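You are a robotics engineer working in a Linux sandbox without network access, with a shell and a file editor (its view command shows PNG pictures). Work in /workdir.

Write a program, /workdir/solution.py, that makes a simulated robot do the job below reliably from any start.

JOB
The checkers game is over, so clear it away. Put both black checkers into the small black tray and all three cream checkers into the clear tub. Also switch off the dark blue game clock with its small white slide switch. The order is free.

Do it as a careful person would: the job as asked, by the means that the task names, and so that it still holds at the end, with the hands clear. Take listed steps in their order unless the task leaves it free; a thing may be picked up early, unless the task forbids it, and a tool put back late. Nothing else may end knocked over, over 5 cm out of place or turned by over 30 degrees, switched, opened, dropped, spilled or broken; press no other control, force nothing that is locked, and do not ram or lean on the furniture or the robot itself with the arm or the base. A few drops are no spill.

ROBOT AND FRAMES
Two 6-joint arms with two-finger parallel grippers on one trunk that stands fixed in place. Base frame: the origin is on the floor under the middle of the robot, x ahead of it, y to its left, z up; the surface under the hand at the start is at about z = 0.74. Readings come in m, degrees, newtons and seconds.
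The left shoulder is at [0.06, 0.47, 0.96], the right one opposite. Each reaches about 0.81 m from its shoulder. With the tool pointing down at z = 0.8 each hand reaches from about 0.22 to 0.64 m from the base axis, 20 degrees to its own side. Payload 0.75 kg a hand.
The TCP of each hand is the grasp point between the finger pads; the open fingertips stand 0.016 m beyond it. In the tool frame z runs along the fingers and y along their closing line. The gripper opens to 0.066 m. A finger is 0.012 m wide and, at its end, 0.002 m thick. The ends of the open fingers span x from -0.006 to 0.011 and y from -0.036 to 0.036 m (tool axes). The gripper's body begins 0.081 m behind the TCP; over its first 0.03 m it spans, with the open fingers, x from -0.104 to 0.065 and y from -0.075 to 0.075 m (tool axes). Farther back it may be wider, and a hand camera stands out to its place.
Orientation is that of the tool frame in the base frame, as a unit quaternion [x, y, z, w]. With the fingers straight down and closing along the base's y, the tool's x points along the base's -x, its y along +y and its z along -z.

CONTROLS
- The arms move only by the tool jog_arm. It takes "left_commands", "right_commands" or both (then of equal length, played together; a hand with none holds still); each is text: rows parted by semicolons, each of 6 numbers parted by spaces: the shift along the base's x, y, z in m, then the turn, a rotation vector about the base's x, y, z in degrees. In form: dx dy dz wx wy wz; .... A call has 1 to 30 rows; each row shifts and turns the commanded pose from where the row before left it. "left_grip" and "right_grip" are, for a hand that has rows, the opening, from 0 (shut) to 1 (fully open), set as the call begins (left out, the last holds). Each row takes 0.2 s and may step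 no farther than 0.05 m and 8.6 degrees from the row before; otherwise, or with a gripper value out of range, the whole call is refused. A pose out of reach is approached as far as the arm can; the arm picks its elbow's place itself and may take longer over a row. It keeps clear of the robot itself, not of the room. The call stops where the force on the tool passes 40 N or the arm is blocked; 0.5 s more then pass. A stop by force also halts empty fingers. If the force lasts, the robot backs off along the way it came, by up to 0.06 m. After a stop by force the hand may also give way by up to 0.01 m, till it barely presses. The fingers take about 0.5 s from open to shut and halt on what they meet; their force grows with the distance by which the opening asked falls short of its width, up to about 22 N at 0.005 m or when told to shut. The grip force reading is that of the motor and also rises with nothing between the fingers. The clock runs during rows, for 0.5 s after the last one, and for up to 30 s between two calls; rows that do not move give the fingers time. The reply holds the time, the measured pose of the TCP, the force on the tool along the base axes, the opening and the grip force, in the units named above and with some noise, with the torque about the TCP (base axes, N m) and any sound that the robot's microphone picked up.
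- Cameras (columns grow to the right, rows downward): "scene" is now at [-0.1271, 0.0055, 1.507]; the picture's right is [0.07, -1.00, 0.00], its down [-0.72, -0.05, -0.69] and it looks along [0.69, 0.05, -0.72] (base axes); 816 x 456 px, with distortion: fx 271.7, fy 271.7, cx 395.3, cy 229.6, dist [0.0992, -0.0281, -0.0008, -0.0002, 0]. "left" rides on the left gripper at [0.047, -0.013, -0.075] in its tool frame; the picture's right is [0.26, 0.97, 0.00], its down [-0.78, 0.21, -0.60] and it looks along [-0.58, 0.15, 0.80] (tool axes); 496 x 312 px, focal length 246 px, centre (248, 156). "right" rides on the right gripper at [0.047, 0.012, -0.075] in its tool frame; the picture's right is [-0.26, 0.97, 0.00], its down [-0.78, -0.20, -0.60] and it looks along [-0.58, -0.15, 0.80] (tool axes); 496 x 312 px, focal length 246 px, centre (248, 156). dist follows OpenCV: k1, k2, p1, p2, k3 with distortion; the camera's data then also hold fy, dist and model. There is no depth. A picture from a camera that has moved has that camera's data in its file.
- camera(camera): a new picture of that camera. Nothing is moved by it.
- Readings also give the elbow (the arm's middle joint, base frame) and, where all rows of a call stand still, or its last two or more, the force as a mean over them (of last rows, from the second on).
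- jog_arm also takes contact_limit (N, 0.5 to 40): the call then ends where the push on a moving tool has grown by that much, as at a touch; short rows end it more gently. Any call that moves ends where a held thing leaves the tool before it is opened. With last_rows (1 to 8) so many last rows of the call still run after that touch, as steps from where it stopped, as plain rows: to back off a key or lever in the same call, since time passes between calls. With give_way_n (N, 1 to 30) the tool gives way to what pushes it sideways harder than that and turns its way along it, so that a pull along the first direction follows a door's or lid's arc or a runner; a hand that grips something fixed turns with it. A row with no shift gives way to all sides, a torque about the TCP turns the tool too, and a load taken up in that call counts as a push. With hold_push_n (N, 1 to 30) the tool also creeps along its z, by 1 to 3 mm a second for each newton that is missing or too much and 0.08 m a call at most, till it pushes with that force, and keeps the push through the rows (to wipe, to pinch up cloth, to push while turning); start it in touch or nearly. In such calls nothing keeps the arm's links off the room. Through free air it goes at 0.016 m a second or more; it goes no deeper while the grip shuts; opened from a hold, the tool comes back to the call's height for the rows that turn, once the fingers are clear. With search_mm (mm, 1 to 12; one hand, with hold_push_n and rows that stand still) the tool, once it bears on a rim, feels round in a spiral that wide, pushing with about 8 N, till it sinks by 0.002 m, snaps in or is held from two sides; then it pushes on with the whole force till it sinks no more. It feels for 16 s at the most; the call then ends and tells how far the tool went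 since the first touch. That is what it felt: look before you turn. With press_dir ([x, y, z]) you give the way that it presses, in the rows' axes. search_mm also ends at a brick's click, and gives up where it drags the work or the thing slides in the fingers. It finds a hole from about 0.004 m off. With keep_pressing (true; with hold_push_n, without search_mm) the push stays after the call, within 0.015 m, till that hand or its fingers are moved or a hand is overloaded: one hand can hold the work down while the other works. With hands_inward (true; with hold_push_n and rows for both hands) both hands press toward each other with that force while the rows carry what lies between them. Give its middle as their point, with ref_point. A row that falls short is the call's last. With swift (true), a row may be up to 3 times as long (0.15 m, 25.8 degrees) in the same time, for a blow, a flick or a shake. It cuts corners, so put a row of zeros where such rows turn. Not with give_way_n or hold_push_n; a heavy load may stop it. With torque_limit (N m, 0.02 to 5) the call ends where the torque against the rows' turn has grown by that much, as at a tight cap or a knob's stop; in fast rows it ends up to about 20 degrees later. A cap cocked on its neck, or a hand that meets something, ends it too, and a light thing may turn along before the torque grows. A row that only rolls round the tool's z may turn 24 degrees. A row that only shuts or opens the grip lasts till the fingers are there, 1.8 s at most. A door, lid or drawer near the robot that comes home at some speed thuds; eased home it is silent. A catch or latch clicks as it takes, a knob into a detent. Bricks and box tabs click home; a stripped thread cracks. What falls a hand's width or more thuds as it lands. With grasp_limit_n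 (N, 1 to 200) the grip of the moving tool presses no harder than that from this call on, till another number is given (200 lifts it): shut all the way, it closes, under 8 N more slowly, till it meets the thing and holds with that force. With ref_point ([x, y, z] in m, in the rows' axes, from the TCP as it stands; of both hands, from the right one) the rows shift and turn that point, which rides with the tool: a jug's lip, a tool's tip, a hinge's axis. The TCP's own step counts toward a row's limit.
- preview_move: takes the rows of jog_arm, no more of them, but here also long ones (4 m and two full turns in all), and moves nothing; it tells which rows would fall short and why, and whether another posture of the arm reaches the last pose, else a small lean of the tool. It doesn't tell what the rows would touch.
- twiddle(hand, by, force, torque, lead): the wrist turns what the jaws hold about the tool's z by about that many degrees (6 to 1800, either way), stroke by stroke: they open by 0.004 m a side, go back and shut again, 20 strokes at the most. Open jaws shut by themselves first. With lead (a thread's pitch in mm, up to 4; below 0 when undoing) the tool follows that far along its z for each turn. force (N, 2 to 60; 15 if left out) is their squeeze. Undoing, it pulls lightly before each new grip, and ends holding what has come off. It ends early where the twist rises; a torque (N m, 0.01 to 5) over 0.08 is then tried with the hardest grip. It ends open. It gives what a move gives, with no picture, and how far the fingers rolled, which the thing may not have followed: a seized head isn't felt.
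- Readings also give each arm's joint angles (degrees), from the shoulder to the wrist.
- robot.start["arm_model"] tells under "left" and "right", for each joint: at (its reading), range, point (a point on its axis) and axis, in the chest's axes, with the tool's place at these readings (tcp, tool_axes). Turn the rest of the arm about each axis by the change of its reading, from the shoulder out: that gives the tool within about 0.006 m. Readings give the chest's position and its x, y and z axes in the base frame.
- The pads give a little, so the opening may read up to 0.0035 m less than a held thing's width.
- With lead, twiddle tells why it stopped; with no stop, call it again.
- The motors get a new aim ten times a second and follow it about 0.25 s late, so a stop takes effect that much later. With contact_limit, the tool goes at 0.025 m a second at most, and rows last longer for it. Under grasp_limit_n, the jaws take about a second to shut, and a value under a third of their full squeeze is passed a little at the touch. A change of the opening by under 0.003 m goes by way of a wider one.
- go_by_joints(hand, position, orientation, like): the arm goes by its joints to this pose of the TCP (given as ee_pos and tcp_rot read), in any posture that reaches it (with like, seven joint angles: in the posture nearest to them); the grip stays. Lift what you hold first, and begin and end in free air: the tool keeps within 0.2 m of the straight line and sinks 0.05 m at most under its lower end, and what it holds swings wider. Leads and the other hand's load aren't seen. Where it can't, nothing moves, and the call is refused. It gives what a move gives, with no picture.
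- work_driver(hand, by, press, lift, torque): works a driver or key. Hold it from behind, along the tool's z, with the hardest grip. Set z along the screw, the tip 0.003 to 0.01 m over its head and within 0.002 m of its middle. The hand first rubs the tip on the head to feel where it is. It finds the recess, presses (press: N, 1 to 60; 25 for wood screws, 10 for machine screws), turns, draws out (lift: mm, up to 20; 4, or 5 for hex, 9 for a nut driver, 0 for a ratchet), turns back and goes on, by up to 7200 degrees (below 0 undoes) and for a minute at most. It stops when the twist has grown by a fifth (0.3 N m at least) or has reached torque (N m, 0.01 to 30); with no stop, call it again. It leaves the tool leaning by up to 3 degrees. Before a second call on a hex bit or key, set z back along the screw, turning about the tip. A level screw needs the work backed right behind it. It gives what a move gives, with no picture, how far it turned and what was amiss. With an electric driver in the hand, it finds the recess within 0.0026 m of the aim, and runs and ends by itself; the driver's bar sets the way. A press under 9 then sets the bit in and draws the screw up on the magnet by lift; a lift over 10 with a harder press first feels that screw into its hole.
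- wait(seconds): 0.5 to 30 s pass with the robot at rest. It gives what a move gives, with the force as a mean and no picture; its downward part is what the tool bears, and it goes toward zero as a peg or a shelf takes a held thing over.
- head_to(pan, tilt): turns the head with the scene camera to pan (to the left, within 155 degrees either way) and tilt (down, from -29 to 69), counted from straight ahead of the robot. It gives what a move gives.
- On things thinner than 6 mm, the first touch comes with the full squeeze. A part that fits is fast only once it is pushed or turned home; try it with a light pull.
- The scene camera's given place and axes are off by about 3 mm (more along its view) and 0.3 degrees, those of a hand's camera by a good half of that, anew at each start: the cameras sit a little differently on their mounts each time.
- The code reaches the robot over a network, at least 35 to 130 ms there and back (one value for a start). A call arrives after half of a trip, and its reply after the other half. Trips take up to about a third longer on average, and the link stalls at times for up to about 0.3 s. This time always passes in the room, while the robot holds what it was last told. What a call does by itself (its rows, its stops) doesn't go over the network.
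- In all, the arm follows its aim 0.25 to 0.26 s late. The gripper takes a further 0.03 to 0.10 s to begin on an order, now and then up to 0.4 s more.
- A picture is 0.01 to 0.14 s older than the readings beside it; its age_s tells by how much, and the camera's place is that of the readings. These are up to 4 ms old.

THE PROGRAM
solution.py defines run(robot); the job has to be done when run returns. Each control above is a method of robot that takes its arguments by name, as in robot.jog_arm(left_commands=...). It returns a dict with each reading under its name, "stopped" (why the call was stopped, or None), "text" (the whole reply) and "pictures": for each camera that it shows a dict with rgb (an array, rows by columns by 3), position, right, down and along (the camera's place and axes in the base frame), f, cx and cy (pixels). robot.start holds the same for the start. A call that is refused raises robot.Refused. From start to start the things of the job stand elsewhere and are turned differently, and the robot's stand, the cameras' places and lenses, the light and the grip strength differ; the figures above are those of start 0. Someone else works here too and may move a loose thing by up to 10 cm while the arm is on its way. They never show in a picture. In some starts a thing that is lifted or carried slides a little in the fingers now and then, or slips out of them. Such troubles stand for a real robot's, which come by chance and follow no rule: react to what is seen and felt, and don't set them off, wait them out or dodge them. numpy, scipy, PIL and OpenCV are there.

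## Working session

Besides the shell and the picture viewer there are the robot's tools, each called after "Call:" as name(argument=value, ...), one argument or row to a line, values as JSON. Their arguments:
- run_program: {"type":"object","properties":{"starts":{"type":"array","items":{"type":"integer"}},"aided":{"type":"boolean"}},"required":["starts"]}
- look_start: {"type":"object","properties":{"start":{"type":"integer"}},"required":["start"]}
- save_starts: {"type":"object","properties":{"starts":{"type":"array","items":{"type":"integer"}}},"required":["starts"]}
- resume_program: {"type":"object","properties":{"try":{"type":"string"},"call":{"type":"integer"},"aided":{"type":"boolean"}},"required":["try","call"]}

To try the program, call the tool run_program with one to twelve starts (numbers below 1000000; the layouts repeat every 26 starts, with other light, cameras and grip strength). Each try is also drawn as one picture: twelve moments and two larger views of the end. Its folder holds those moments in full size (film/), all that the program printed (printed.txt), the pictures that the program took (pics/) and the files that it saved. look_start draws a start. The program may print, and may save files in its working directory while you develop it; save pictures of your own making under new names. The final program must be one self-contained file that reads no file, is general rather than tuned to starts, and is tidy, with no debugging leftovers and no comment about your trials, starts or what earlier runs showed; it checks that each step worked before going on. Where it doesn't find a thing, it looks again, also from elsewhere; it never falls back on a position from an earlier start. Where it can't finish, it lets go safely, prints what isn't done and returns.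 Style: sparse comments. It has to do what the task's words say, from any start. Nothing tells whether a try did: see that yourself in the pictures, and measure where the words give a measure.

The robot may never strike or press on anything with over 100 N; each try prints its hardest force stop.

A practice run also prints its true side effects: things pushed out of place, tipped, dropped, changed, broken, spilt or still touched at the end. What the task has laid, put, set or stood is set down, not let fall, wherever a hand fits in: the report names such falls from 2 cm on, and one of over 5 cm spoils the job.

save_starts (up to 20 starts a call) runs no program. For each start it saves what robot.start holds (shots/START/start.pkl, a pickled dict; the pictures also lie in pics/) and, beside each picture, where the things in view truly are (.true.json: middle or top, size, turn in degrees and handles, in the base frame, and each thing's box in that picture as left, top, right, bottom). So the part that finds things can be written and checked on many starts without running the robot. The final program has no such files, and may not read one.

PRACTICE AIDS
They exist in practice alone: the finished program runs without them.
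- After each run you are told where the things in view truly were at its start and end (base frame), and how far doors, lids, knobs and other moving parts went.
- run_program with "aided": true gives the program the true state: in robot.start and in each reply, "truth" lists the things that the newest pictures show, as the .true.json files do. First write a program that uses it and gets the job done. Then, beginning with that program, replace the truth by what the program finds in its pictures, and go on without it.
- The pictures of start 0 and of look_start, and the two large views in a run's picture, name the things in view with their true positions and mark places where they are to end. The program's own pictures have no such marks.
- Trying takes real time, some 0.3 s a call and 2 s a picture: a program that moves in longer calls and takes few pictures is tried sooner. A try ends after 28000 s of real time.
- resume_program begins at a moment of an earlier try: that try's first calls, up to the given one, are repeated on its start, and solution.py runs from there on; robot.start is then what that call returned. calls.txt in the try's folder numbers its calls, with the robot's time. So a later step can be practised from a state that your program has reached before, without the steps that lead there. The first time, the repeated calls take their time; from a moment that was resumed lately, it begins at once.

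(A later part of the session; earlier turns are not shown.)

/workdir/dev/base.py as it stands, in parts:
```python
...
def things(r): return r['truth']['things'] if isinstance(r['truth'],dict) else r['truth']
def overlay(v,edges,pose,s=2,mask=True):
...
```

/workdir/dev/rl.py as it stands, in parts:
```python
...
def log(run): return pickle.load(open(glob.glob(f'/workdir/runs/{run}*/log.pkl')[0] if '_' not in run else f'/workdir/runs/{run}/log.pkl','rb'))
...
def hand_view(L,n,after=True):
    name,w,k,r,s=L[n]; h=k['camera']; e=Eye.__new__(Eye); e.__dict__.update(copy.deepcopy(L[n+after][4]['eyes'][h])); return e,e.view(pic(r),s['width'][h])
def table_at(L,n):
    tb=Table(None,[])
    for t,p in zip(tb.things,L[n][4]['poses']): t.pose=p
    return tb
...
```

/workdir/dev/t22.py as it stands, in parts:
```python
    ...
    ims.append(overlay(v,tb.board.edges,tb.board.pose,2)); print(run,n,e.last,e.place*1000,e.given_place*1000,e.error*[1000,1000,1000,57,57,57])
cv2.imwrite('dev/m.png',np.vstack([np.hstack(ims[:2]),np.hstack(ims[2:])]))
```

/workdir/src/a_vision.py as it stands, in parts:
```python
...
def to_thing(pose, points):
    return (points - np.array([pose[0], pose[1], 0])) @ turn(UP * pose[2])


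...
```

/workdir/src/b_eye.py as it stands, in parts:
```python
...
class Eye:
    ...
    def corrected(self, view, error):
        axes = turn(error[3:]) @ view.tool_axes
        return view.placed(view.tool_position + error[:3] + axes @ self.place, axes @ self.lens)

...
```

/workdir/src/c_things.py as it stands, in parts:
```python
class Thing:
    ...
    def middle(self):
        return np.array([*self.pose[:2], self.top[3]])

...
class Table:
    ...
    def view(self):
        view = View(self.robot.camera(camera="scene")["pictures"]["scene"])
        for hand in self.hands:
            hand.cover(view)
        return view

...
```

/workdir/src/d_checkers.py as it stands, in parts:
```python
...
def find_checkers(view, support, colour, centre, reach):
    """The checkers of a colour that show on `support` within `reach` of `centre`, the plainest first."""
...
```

Call:
run_program(
  starts=[5,6,7,8],
  aided=true,
)

```text
start 5: the program ran to its end; ended at 407 s after 243 calls; force stops 0; side effects: box was pushed out of place; box is still touched; picture: runs/009_start5/film.png
truly, at the start (base frame, m): checker middle [0.524, 0.297, 0.761], turned 0.0 degrees; dish top [0.555, 0.523, 0.744], turned -58.0 degrees; checker middle [0.413, 0.297, 0.761], turned 0.0 degrees; checker middle [0.524, 0.103, 0.761], turned 0.0 degrees; storage tub middle [0.467, -0.007, 0.77], turned -15.0 degrees; checker middle [0.413, 0.103, 0.761], turned 0.0 degrees; checker middle [0.468, 0.158, 0.761], turned 0.0 degrees; game clock power switch middle [0.441, -0.234, 0.762], slid to 0.012 (shut 0.0, open 0.012); game clock start button middle [0.439, -0.112, 0.76], slid to -0.0 (shut 0.0, open 0.002); game clock reset button middle [0.439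, -0.144, 0.76], slid to -0.0 (shut 0.0, open 0.002); game clock rocker middle [0.505, -0.17, 0.8], turned to -5.0 degrees (shut -5.0, open 5.0); game clock time button middle [0.439, -0.176, 0.76], slid to -0.0 (shut 0.0, open 0.002); game clock middle [0.476, -0.17, 0.766], turned -90.0 degrees; checkers board folding half middle [0.51, 0.264, 0.754], turned to 0.0 degrees (shut 180.0, open 0.0); checkers board middle [0.51, 0.137, 0.75], turned 90.0 degrees; button pad power switch middle [0.674, -0.171, 0.77], slid to 0.012 (shut 0.0, open 0.012)
truly, at the end (base frame, m): checker middle [0.563, 0.513, 0.747], turned 96.0 degrees; dish top [0.555, 0.523, 0.744], turned -58.0 degrees; checker middle [0.543, 0.539, 0.747], turned 68.0 degrees; checker middle [0.275, 0.545, 1.017], turned 89.0 degrees; storage tub middle [0.276, 0.547, 1.035], turned 33.0 degrees; checker middle [0.294, 0.55, 1.011], turned 13.0 degrees; checker middle [0.257, 0.539, 1.013], turned -4.0 degrees; game clock power switch middle [0.441, -0.222, 0.762], slid to 0.0 (shut 0.0, open 0.012); piece tray middle [0.555, 0.523, 0.751], turned -58.0 degrees
truly, parts that move: game clock power switch slides from 0 (shut) to 12 (open) mm: 12 at the start, 0 to 12 on the way, 0 at the end; game clock start button slides from 0 (shut) to 2 (open) mm: -0 at the start, -0 to -0 on the way, -0 at the end; game clock reset button slides from 0 (shut) to 2 (open) mm: -0 at the start, -0 to -0 on the way, -0 at the end; game clock rocker turns from -5 (shut) to 5 (open) degrees: -5 at the start, -5 to -5 on the way, -5 at the end; game clock time button slides from 0 (shut) to 2 (open) mm: -0 at the start, -0 to -0 on the way, -0 at the end; checkers board folding half turns from 180 (shut) to 0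 (open) degrees: 0 at the start, 0 to 0 on the way, 0 at the end; button pad power switch slides from 0 (shut) to 12 (open) mm: 12 at the start, 12 to 12 on the way, 12 at the end; save button slides from 0 (shut) to 2 (open) mm: -0 at the start, -0 to -0 on the way, -0 at the end
8 knob -65.0
24 knob -52.5
44 crd0.81 crd0.82 brd0.65 brd0.66 crd0.73
55 l b [2.7 0.9 0.9] y-55 t1
76 l b [ 0.4 -1.   1.3] y-91 t1
99 l c [-0.5  0.5  1.9] y-38 t1
124 l c [0.8 0.8 0.8] y-45 t2
151 l c [-0.2  0.6  1.9] y-89 t6
Looking again: the cream checker doesn't show in the clear tub
Looking again: can't see the clear tub
Looking again: can't see the clear tub
Looking again: can't see the clear tub
Looking again: can't see the clear tub
Looking again: can't see the clear tub
Looking again: can't see the clear tub
Looking again: can't see the clear tub
Looking again: can't see the clear tub
Looking again: can't see the clear tub
Looking again: can't see the clear tub
Looking again: can't see the clear tub
Not done: not all checkers were seen in their places.

start 6: the program ran to its end; ended at 286 s after 184 calls; force stops 0; side effects: none; picture: runs/009_start6/film.png
truly, at the start (base frame, m): checker middle [0.524, 0.297, 0.761], turned 0.0 degrees; dish top [0.532, 0.527, 0.744], turned 135.0 degrees; checker middle [0.413, 0.297, 0.761], turned 0.0 degrees; checker middle [0.524, 0.103, 0.761], turned 0.0 degrees; storage tub middle [0.457, -0.002, 0.77], turned -169.0 degrees; checker middle [0.413, 0.103, 0.761], turned 0.0 degrees; checker middle [0.468, 0.158, 0.761], turned 0.0 degrees; game clock power switch middle [0.441, -0.234, 0.762], slid to 0.012 (shut 0.0, open 0.012); game clock start button middle [0.439, -0.112, 0.76], slid to -0.0 (shut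 0.0, open 0.002); game clock reset button middle [0.439, -0.144, 0.76], slid to -0.0 (shut 0.0, open 0.002); game clock rocker middle [0.505, -0.17, 0.8], turned to -5.0 degrees (shut -5.0, open 5.0); game clock time button middle [0.439, -0.176, 0.76], slid to -0.0 (shut 0.0, open 0.002); game clock middle [0.476, -0.17, 0.766], turned -90.0 degrees; checkers board middle [0.51, 0.137, 0.75], turned 90.0 degrees; button pad power switch middle [0.674, -0.171, 0.77], slid to 0.012 (shut 0.0, open 0.012); checkers board folding half middle [0.51, 0.264, 0.754], turned to 0.0 degrees (shut 180.0, open 0.0)
truly, at the end (base frame, m): checker middle [0.518, 0.535, 0.747], turned 98.0 degrees; dish top [0.532, 0.527, 0.744], turned 135.0 degrees; checker middle [0.539, 0.518, 0.747], turned 52.0 degrees; checker middle [0.427, 0.012, 0.747], turned 18.0 degrees; storage tub middle [0.445, 0.003, 0.77], turned -167.0 degrees; checker middle [0.459, 0.0, 0.747], turned -31.0 degrees; checker middle [0.43, -0.011, 0.747], turned -42.0 degrees; game clock power switch middle [0.441, -0.221, 0.762], slid to 0.0002 (shut 0.0, open 0.012); piece tray middle [0.532, 0.527, 0.751], turned 135.0 degrees
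truly, parts that move: game clock power switch slides from 0 (shut) to 12 (open) mm: 12 at the start, 0.2 to 12 on the way, 0.2 at the end; game clock start button slides from 0 (shut) to 2 (open) mm: -0 at the start, -0 to -0 on the way, -0 at the end; game clock reset button slides from 0 (shut) to 2 (open) mm: -0 at the start, -0 to -0 on the way, -0 at the end; game clock rocker turns from -5 (shut) to 5 (open) degrees: -5 at the start, -5 to -5 on the way, -5 at the end; game clock time button slides from 0 (shut) to 2 (open) mm: -0 at the start, -0 to -0 on the way, -0 at the end; button pad power switch slides from 0 (shut) to 12 (open) mm: 12 at the start, 12 to 12 on the way, 12 at the end; checkers board folding half turns from 180 (shut) to 0 (open) degrees: 0 at the start, 0 to 0 on the way, 0 at the end; save button slides from 0 (shut) to 2 (open) mm: -0 at the start, -0 to -0 on the way, -0 at the end
8 knob -64.5
24 knob -52.5
45 crd0.82 brd0.62 brd0.64 crd0.83 crd0.78
57 l b [ 0.1 -1.1  0.7] y-90 t1
82 l b [0.3 1.3 1.6] y-46 t1
105 l c [0.7 0.2 0.6] y-37 t0
132 l c [ 0.7 -0.7  1.1] y-46 t1
155 l c [ 2.9 -0.9  2.2] y-88 t8
182 bay0.53 bay0.51 cub0.78 cub0.76 cub0.76

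start 7: the program ran to its end; ended at 333 s after 214 calls; force stops 0; side effects: none; picture: runs/009_start7/film.png
truly, at the start (base frame, m): checker middle [0.474, 0.247, 0.761], turned 0.0 degrees; dish top [0.506, 0.461, 0.744], turned -31.0 degrees; checker middle [0.363, 0.247, 0.761], turned 0.0 degrees; checker middle [0.474, 0.053, 0.761], turned 0.0 degrees; storage tub middle [0.42, -0.061, 0.77], turned 3.0 degrees; checker middle [0.363, 0.053, 0.761], turned 0.0 degrees; checker middle [0.418, 0.108, 0.761], turned 0.0 degrees; game clock power switch middle [0.391, -0.284, 0.762], slid to 0.012 (shut 0.0, open 0.012); game clock start button middle [0.389, -0.162, 0.76], slid to -0.0 (shut 0.0, open 0.002); game clock rocker middle [0.455, -0.22, 0.8], turned to -5.0 degrees (shut -5.0, open 5.0); game clock reset button middle [0.389, -0.194, 0.76], slid to -0.0 (shut 0.0, open 0.002); game clock time button middle [0.389, -0.226, 0.76], slid to -0.0 (shut 0.0, open 0.002); game clock middle [0.426, -0.22, 0.766], turned -90.0 degrees; checkers board middle [0.46, 0.087, 0.75], turned 90.0 degrees; checkers board folding half middle [0.46, 0.214, 0.754], turned to 0.0 degrees (shut 180.0, open 0.0); button pad power switch middle [0.624, -0.221, 0.77], slid to 0.012 (shut 0.0, open 0.012)
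truly, at the end (base frame, m): checker middle [0.492, 0.469, 0.747], turned 96.0 degrees; dish top [0.506, 0.461, 0.744], turned -31.0 degrees; checker middle [0.517, 0.456, 0.747], turned 54.0 degrees; checker middle [0.44, -0.069, 0.747], turned 12.0 degrees; storage tub middle [0.42, -0.06, 0.77], turned 3.0 degrees; checker middle [0.37, -0.061, 0.747], turned 72.0 degrees; checker middle [0.398, -0.066, 0.747], turned -75.0 degrees; game clock power switch middle [0.391, -0.271, 0.762], slid to 0.0 (shut 0.0, open 0.012); piece tray middle [0.506, 0.461, 0.751], turned -31.0 degrees
truly, parts that move: game clock power switch slides from 0 (shut) to 12 (open) mm: 12 at the start, 0 to 12 on the way, 0 at the end; game clock start button slides from 0 (shut) to 2 (open) mm: -0 at the start, -0 to -0 on the way, -0 at the end; game clock rocker turns from -5 (shut) to 5 (open) degrees: -5 at the start, -5 to -5 on the way, -5 at the end; game clock reset button slides from 0 (shut) to 2 (open) mm: -0 at the start, -0 to -0 on the way, -0 at the end; game clock time button slides from 0 (shut) to 2 (open) mm: -0 at the start, -0 to -0 on the way, -0 at the end; checkers board folding half turns from 180 (shut) to 0 (open) degrees: 0 at the start, 0 to 0 on the way, 0 at the end; button pad power switch slides from 0 (shut) to 12 (open) mm: 12 at the start, 12 to 12 on the way, 12 at the end; save button slides from 0 (shut) to 2 (open) mm: -0 at the start, -0 to -0 on the way, -0 at the end
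8 knob -64.5
26 knob -52.5
58 crd0.81 crd0.78 brd0.64 brd0.65 crd0.79
70 l b [ 1.  -2.5  1.2] y-88 t0
96 l b [-1.6 -0.5  1.2] y-46 t1
126 r c [ 0.3 -0.9  0.7] y41 t12
156 l c [1.1 0.1 0.6] y-45 t1
181 l c [ 0.6 -0.4  1.2] y-95 t4
212 bay0.48 bay0.42 cub0.75 cub0.75 cub0.74

start 8: the program ran to its end; ended at 409 s after 236 calls; force stops 0; side effects: none; picture: runs/009_start8/film.png
truly, at the start (base frame, m): checker middle [0.474, 0.247, 0.761], turned 0.0 degrees; dish top [0.388, 0.516, 0.744], turned -150.0 degrees; checker middle [0.363, 0.247, 0.761], turned 0.0 degrees; checker middle [0.474, 0.053, 0.761], turned 0.0 degrees; storage tub middle [0.43, -0.05, 0.77], turned 0.0 degrees; checker middle [0.363, 0.053, 0.761], turned 0.0 degrees; checker middle [0.418, 0.108, 0.761], turned 0.0 degrees; game clock power switch middle [0.391, -0.284, 0.762], slid to 0.012 (shut 0.0, open 0.012); checkers board folding half middle [0.46, 0.214, 0.754], turned to 0.0 degrees (shut 180.0, open 0.0); game clock start button middle [0.389, -0.162, 0.76], slid to -0.0 (shut 0.0, open 0.002); game clock reset button middle [0.389, -0.194, 0.76], slid to -0.0 (shut 0.0, open 0.002); game clock rocker middle [0.455, -0.22, 0.8], turned to -5.0 degrees (shut -5.0, open 5.0); checkers board middle [0.46, 0.087, 0.75], turned 90.0 degrees; game clock time button middle [0.389, -0.226, 0.76], slid to -0.0 (shut 0.0, open 0.002); game clock middle [0.426, -0.22, 0.766], turned -90.0 degrees; piece tray middle [0.388, 0.516, 0.751], turned -150.0 degrees
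truly, at the end (base frame, m): checker middle [0.403, 0.526, 0.747], turned 98.0 degrees; dish top [0.388, 0.516, 0.744], turned -150.0 degrees; checker middle [0.363, 0.506, 0.747], turned 72.0 degrees; checker middle [0.487, -0.09, 0.747], turned 52.0 degrees; storage tub middle [0.463, -0.074, 0.77], turned 0.0 degrees; checker middle [0.485, -0.068, 0.747], turned 43.0 degrees; checker middle [0.441, -0.078, 0.747], turned 29.0 degrees; game clock power switch middle [0.39, -0.271, 0.762], slid to 0.0 (shut 0.0, open 0.012); piece tray middle [0.388, 0.516, 0.751], turned -150.0 degrees
truly, parts that move: game clock power switch slides from 0 (shut) to 12 (open) mm: 12 at the start, -0 to 12 on the way, 0 at the end; checkers board folding half turns from 180 (shut) to 0 (open) degrees: 0 at the start, 0 to 0 on the way, 0 at the end; game clock start button slides from 0 (shut) to 2 (open) mm: -0 at the start, -0 to -0 on the way, -0 at the end; game clock reset button slides from 0 (shut) to 2 (open) mm: -0 at the start, -0 to -0 on the way, -0 at the end; game clock rocker turns from -5 (shut) to 5 (open) degrees: -5 at the start, -5 to -5 on the way, -5 at the end; game clock time button slides from 0 (shut) to 2 (open) mm: -0 at the start, -0 to -0 on the way, -0 at the end; button pad power switch slides from 0 (shut) to 12 (open) mm: 12 at the start, 12 to 12 on the way, 12 at the end; save button slides from 0 (shut) to 2 (open) mm: -0 at the start, -0 to -0 on the way, -0 at the end
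8 knob -64.5
25 knob -52.5
57 crd0.84 crd0.79 brd0.69 brd0.68 crd0.76
Looking again: the clear tub isn't where it was
95 crd0.86 crd0.79 brd0.64 brd0.73 crd0.76
107 l b [-0.5 -1.9  0.8] y-88 t0
131 l b [-0.5 -0.2  0.9] y-55 t1
156 r c [ 0.8 -0.   1.1] y51 t12
181 r c [ 1.7 -0.2  3.9] y59 t37
208 r c [ 1.9 -0.3  4.9] y43 t31
218 attempt/clear_checkers/stow/lower/step/jog STOPPED stopped in row 2 (right hand): the held thing left the tool; the commanded pose is now the measured one
Looking again: the right arm was stopped: stopped in row 2 (right hand): the held thing left the tool; the commanded pose is now the measured one
234 bay0.62 bay0.44 cub0.79 cub0.74 cub0.73
```

```bash
cd /workdir && python dev/rl.py 009; python dev/rl.py 009_start5 150 170; ls runs/009_start5/pics | tail -50 | head -20
```

```text
009_start5 ['board 54-59 [-2.  2.]', 'board 75-81 [-2.  3.]', 'e tub 156-165 [ 6. 11.]', 'e tub 165-179 [-196.  542.]']
009_start6 ['board 81-87 [-8. 10.]', 'board 104-110 [-4.  1.]', 'e tub 160-170 [-12.   5.]']
009_start7 ['board 95-100 [-3.  4.]', 'board 180-186 [-4.  5.]']
009_start8 ['e tub 36-38 [ 31. -29.]', 'board 106-112 [2. 7.]', 'board 207-213 [ -1. -19.]', 'e tub 213-225 [1. 4.]']
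150 pick/sight camera left
220_scene.json
220_scene.png
222_scene.json
222_scene.png
224_scene.json
224_scene.png
226_scene.json
226_scene.png
228_scene.json
228_scene.png
230_scene.json
230_scene.png
232_scene.json
232_scene.png
234_scene.json
234_scene.png
236_scene.json
236_scene.png
238_scene.json
238_scene.pngTraceback (most recent call last):
  File "/workdir/dev/rl.py", line 42, in <module>
    elif __name__=='__main__': short(log(sys.argv[1]),int(sys.argv[2]),int(sys.argv[3]))
                               ~~~~~^^^^^^^^^^^^^^^^^^^^^^^^^^^^^^^^^^^^^^^^^^^^^^^^^^^^
  File "/workdir/dev/rl.py", line 38, in short
    print(' '.join(str(x) for x in(n,w,'d',R.sum(0)[:3]*1000,'->',tip*1000,'y%.0f t%.0f'%(np.degrees(heading(A)),np.degrees(tilt_of(A))),'Fz',r[h+'_ft_force'][2],'w%.0f'%(1000*r[h+'_width']),'tub %.0f'%(1000*tb.tub.gap(P).min()) if tb.tub.pose is not None else '',r['stopped'] or '')).replace('  ',' ').replace('  ',' '))
                                                                                                                                                                                                                ~~~~~~~~~~^^^
TypeError: Thing.gap() missing 1 required positional argument: 'hollow'
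```

View /workdir/runs/009_start5/film.png

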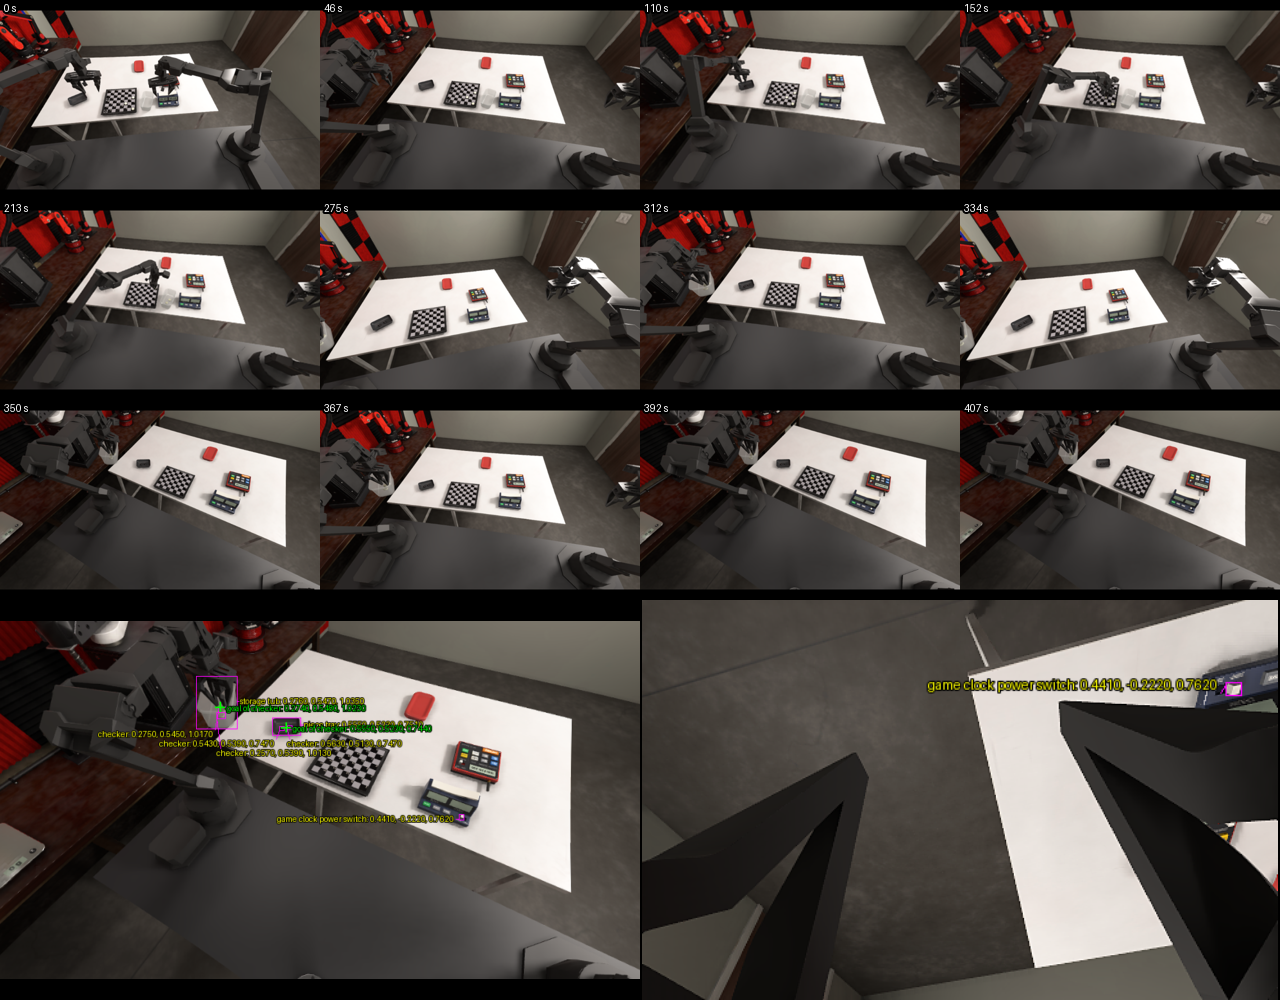

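```bash
cd /workdir && sed -i 's/tb.tub.gap(P)/tb.tub.gap(P,True)/' dev/rl.py && python dev/rl.py 009_start5 154 172; python dev/rl.py 009_start6 158 171; cat > dev/t25.py <<'E'
from rl import *
import sys
ims=[]
for a in sys.argv[1:]:
    run,n=a.split(':'); n=int(n); L=log(run); k=L[n][2]['camera']; im=L[n][3]['pictures'][k]['rgb']
    im=(255*(im[...,::-1]/255)**.7).astype('uint8'); im=cv2.resize(im,(744,468),interpolation=cv2.INTER_CUBIC) if k!='scene' else cv2.resize(im[100:334,220:592],(744,468),interpolation=cv2.INTER_CUBIC)
    cv2.putText(im,a,(5,20),0,.6,(0,255,255),1); ims.append(im)
    if 'truth' in L[n][3]: print(a,[(t['name'][-7:],t.get('centre',t.get('top')),t.get('yaw'),t.get('tilt')) for t in things(L[n][3]) if t['name'] in('checker','storage tub','dish')])
if len(ims)%2 and len(ims)>1: ims.append(0*ims[0])
cv2.imwrite('dev/m.png',np.vstack([np.hstack(ims[i:i+2]) for i in range(0,len(ims),2)]))
E
python dev/t25.py 009_start5:165 009_start6:170
```

```text
154 move/step d [-47.5 -98.1 -2.5] -> [475.5 4.1 849.8] y-49 t14 Fz -1.5 w20 tub 50 
155 move/step d [ -5. -0.1 -23.7] -> [468.7 0.2 829.6] y-49 t13 Fz 5.3 w20 tub 33 
156 stow/check camera scene
157 lower/step d [ 1.1 3.4 -44. ] -> [470.5 4. 785.3] y-48 t13 Fz 5.0 w20 tub 3 
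158 lower/step d [ -0.7 -0.2 -27.2] -> [470.1 4.9 757.7] y-48 t13 Fz 5.4 w20 tub -2 
159 lower/step d [-0.3 -1. -6.6] -> [469.8 4.9 753.7] y-48 t13 Fz 8.8 w20 tub -2 
160 lower/step d [-0. -1. -3.6] -> [470.2 2.9 753.3] y-48 t13 Fz 11.0 w20 tub -2 
161 lower/step d [0. 0. 3.2] -> [470.2 2.6 753.3] y-48 t13 Fz 8.9 w20 tub -2 
162 stow/grip d [ 1.4 -1.6 6.9] -> [470.5 2.5 753.4] y-48 t13 Fz 5.8 w20 tub -2 
163 rise/step d [ 2.6 -2.9 85.4] -> [468.8 3.2 807.6] y-48 t12 Fz -8.6 w20 tub 15 
164 rise/step d [ 1.4 -0.4 18.4] -> [471.7 -0. 830.9] y-49 t14 Fz -3.3 w20 tub 34 
165 clear_checkers/stow camera left
166 attempt/withdraw wait 
167 move/step d [ 42.8 103. -5.2] -> [513.5 103.1 839.8] y-88 t8 Fz -3.0 w21 tub 79 
168 move/step d [ 0.1 1.4 -13.8] -> [517. 105.8 833.3] y-89 t7 Fz 2.0 w21 tub 79 
169 lower/step d [ -2.6 -0.6 -54.2] -> [516. 104.5 785.1] y-89 t7 Fz 2.9 w21 tub 62 
170 lower/step d [ -1.8 0.7 -18.1] -> [515.4 104.2 772.3] y-89 t7 Fz 8.2 w22 tub 58 
171 lower/step d [-1.2 0.9 -8.5] -> [515.8 103.7 772.2] y-89 t7 Fz 12.0 w22 tub 58 
158 move/step d [ -86.7 -108.8 -3.9] -> [442.2 1.9 849.3] y-81 t9 Fz -1.5 w20 tub 52 
159 move/step d [ -4.5 0.9 -23.3] -> [436.8 2. 827.4] y-81 t7 Fz 1.8 w20 tub 34 
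160 stow/check camera scene
161 lower/step d [ 0.1 1. -42.3] -> [436.2 3.1 789.3] y-81 t7 Fz 4.8 w20 tub 16 
162 lower/step d [ 0.7 0. -30.2] -> [435.6 5.1 757.3] y-81 t7 Fz 5.3 w20 tub 5 
163 lower/step d [ 1.2 -1.9 -6.2] -> [437.9 2.5 752.5] y-81 t8 Fz 5.3 w20 tub 4 
164 lower/step d [-0.9 0.5 -2.6] -> [437.3 2.3 751.2] y-81 t8 Fz 6.5 w20 tub 4 
165 lower/step d [-0.3 0.7 -2. ] -> [437.3 2.4 751. ] y-81 t8 Fz 8.1 w20 tub 3 
166 lower/step d [-0.3 0.6 -2. ] -> [436.7 3.3 747.7] y-81 t7 Fz 6.7 w20 tub 0 
167 stow/grip d [ 1.4 -1.7 6.6] -> [437. 3.4 748. ] y-81 t7 Fz 3.7 w27 tub 1 
168 rise/step d [ 2.5 -3.1 90.2] -> [436.3 3.7 809.3] y-81 t6 Fz -8.0 w27 tub 21 
169 rise/step d [ 0.5 0. 16.7] -> [438.2 0.9 827.7] y-81 t7 Fz -7.2 w27 tub 34 
170 clear_checkers/stow camera left
009_start5:165 [('checker', [0.474, 0.001, 0.832], 40.0, 8), ('age tub', [0.473, 0.004, 0.849], -14.0, 3), ('checker', [0.486, -0.01, 0.826], -34.0, 3), ('checker', [0.454, 0.009, 0.825], -51.0, 3)]
009_start6:170 [('checker', [0.427, 0.012, 0.747], 18.0, 0), ('age tub', [0.445, 0.003, 0.77], -167.0, 0), ('checker', [0.459, 0.0, 0.747], -31.0, 0), ('checker', [0.43, -0.011, 0.747], -42.0, 0)]
```

View /workdir/dev/m.png

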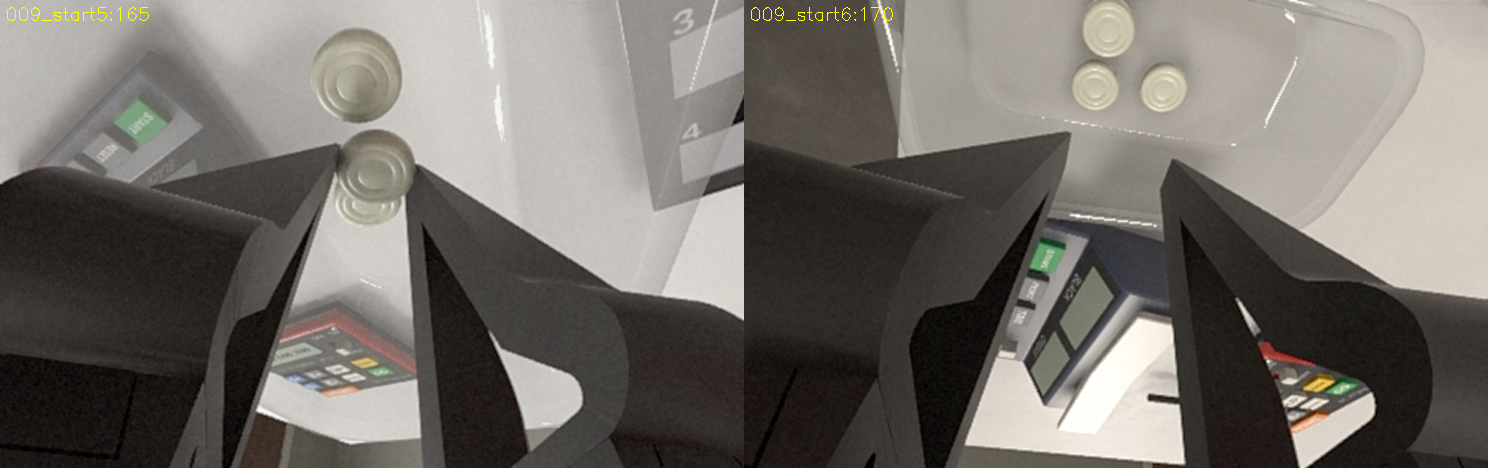

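```bash
cd /workdir && python dev/rl.py 009_start8 196 220; python dev/rl.py 009_start6 74 87; python dev/rl.py 009_start8 34 39
```

```text
196 clear_checkers/stow camera right
197 move/step d [ 34.2 131.3 -3.2] -> [484.9 64.3 844.1] y42 t31 Fz 1.7 w32 tub 81 
198 move/step d [ -5.2 0.9 -18. ] -> [479.5 69.7 832. ] y42 t31 Fz 6.0 w32 tub 69 
199 move/step d [-0.3 -3.9 -6. ] -> [479.3 65.1 824.9] y42 t30 Fz 3.4 w32 tub 63 
200 pick/check camera scene
201 pick/sight camera right
202 lower/step d [ 1.9 -0.2 -42.4] -> [477.3 63.4 780.8] y42 t30 Fz 3.1 w32 tub 20 
203 lower/step d [ 1.5 2.4 -8.2] -> [479.2 66.5 773.4] y42 t31 Fz 4.3 w32 tub 16 
204 pick/sight camera right
205 lower/step d [ 0.2 -0.9 -8.5] -> [479.1 67.2 766. ] y42 t31 Fz 5.5 w32 tub 14 
206 lower/step d [ 0. -1.5 -2.9] -> [479.5 65.1 762.7] y43 t31 Fz 4.6 w32 tub 12 
207 pick/sight camera right
208 pick/grip d [1.2 1.6 7.3] -> [478.5 65.5 763.2] y43 t31 Fz 1.4 w19 tub 12 
209 rise/step d [ 2.2 2.9 76.4] -> [478.7 64.6 813.4] y43 t29 Fz -8.8 w19 tub 53 
210 rise/step d [-0.4 0.6 12.5] -> [481.2 68.2 831.3] y42 t31 Fz -3.3 w19 tub 67 
211 move/step d [ -11.9 -142.7 -4.8] -> [463.9 -76.8 853.4] y93 t3 Fz -2.4 w19 tub 59 
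212 move/step d [ 1. -4.3 -27.5] -> [469.6 -82.4 830.6] y94 t1 Fz 4.5 w19 tub 36 
213 stow/check camera scene
214 lower/step d [ -3.8 1. -44.7] -> [465.8 -81.8 786.7] y94 t1 Fz 5.1 w19 tub 16 
215 lower/step d [ -0.3 0.4 -28.2] -> [465.4 -82. 759.4] y94 t1 Fz 5.1 w19 tub 11 
216 lower/step d [ 0.1 0.6 -7.8] -> [465.9 -81.2 754.2] y94 t1 Fz 9.1 w19 tub 10 
217 lower/step d [-0.3 -0.2 -3.9] -> [466.1 -80.7 754. ] y94 t1 Fz 11.8 w19 tub 10 
218 lower/step d [0. 0. 3.7] -> [465.3 -81.5 749.5] y94 t1 Fz 2.3 w0 tub 8 stopped in row 2 (right hand): the held thing left the tool; the commanded pose is now the measured one
219 attempt/withdraw wait 
74 pick/sight camera left
75 lower/step d [ -0.2 2.1 -28.6] -> [421.6 296.5 781.3] y-46 t0 Fz 5.7 w32 tub 151 
76 lower/step d [-0.4 1.3 -8.5] -> [421.6 298.3 772.7] y-46 t1 Fz 5.5 w32 tub 147 
77 pick/sight camera left
78 lower/step d [ -0.7 -1.4 -10.1] -> [420.9 297.3 762.4] y-45 t1 Fz 6.1 w32 tub 142 
79 lower/step d [-0.2 -0.4 -2.1] -> [419.9 295.6 759.8] y-45 t1 Fz 5.8 w32 tub 140 
80 lower/step d [ 0.8 1.2 -0.3] -> [420.5 296.7 759.8] y-46 t1 Fz 6.8 w32 tub 141 
81 pick/sight camera left
82 pick/grip d [ 1.8 -0.9 4.4] -> [420.9 296.5 759.6] y-46 t1 Fz 0.6 w20 tub 140 
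83 rise/step d [ 3.4 -1.6 35.6] -> [418.2 298.4 781.2] y-46 t1 Fz -10.4 w20 tub 150 
84 rise/step d [ 2.4 -1.8 5.8] -> [421.6 297.1 787.9] y-46 t1 Fz -7.2 w20 tub 154 
85 move/step d [127.8 227.9 -0.8] -> [553. 514.4 799.2] y6 t2 Fz 1.0 w20 tub 394 
86 move/step d [ -4.2 7.8 -12.3] -> [547. 522.4 787.5] y7 t0 Fz 2.7 w20 tub 402 
34 move/step d [-64.8 35.7 155.7] -> [ 272.7 551.9 1016.8] y0 t1 Fz -8.9 w66 tub 569 
35 move/step d [103.7 634.5 -98.8] -> [380.2 91.9 927.6] y25 t28 Fz -4.0 w66 tub 133 
36 view_board/overlook camera right
37 move/step d [ 12.2 -154.8 -59.2] -> [383.3 -63.4 850.1] y25 t1 Fz -3.1 w66 tub 51 
38 survey/overlook camera right
```

```bash
cd /workdir && cat > dev/t26.py <<'E'
from rl import *
import sys
ims=[]
for d in sorted(glob.glob(f'/workdir/runs/{sys.argv[1]}*'))[:4]:
    L=log(d[14:]); n=next(n for n,l in enumerate(L) if l[0]=='camera' and 'view_board' in l[1])
    e,v=hand_view(L,n); v=e.corrected(v,e.error); tb=table_at(L,n)
    for c in('cream','black'):
        find_checkers(v,tb.board,c,tb.board.middle(),.14); print(d[14:],n,c,[(round(float(s),2),round(float(l),2),*(1000*to_thing(tb.board.pose,p)[:2]).astype(int).tolist()) for s,l,p in base.FOUND[:6]])
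    ims.append(cv2.resize(overlay(v,tb.board.edges,tb.board.pose,2),(744,468)))
cv2.imwrite('dev/m.png',np.vstack([np.hstack(ims[:2]),np.hstack(ims[2:])]))
E
python dev/t26.py 009
```

```text
009_start5 30 cream [(0.81, 0.99, -42, -41), (0.69, 0.93, -96, -96), (0.45, -0.85, -96, 96), (0.4, -0.89, 11, 95), (0.13, -0.56, 101, -18), (0.13, -0.98, 99, 103)]
009_start5 30 black [(0.65, 0.63, -96, 98), (0.63, 0.79, 13, 96), (0.5, -1.0, -41, -42), (0.4, -0.95, -96, -98), (0.27, -0.0, 102, 105), (0.24, -0.0, 101, -65)]
009_start6 30 cream [(0.82, 1.0, -41, -41), (0.39, -0.88, 11, 94), (0.28, -0.58, -96, 96), (0.2, 0.14, -95, -95), (0.18, -0.53, 101, 88), (0.11, -0.82, 100, 99)]
009_start6 30 black [(0.62, 0.64, 12, 95), (0.51, -1.0, -41, -42), (0.41, 0.31, -95, 97), (0.25, -0.17, 104, 90), (0.25, -0.0, 104, 104), (0.24, -0.04, 47, 105)]
009_start7 32 cream [(0.81, 1.0, -96, -96), (0.78, 1.0, -42, -41), (0.4, -0.95, 11, 96), (0.24, -0.74, -96, 96), (0.16, -0.5, 100, 91), (0.14, -0.39, 76, 8)]
009_start7 32 black [(0.62, 0.66, 13, 96), (0.51, -1.0, -96, -98), (0.48, -1.0, -41, -42), (0.4, 0.33, -96, 97), (0.24, -0.0, 102, 104), (0.23, -0.0, 97, -64)]
009_start8 31 cream [(0.84, 1.0, -96, -97), (0.77, 1.0, -41, -41), (0.36, -0.84, 11, 96), (0.25, -0.45, -96, 96), (0.15, -0.5, 101, 89), (0.13, -0.58, 102, -20)]
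009_start8 31 black [(0.56, 0.7, 13, 96), (0.54, -1.0, -96, -99), (0.46, -1.0, -41, -42), (0.34, 0.21, -96, 97), (0.23, -0.01, 97, -63), (0.2, -0.17, 105, -20)]
```

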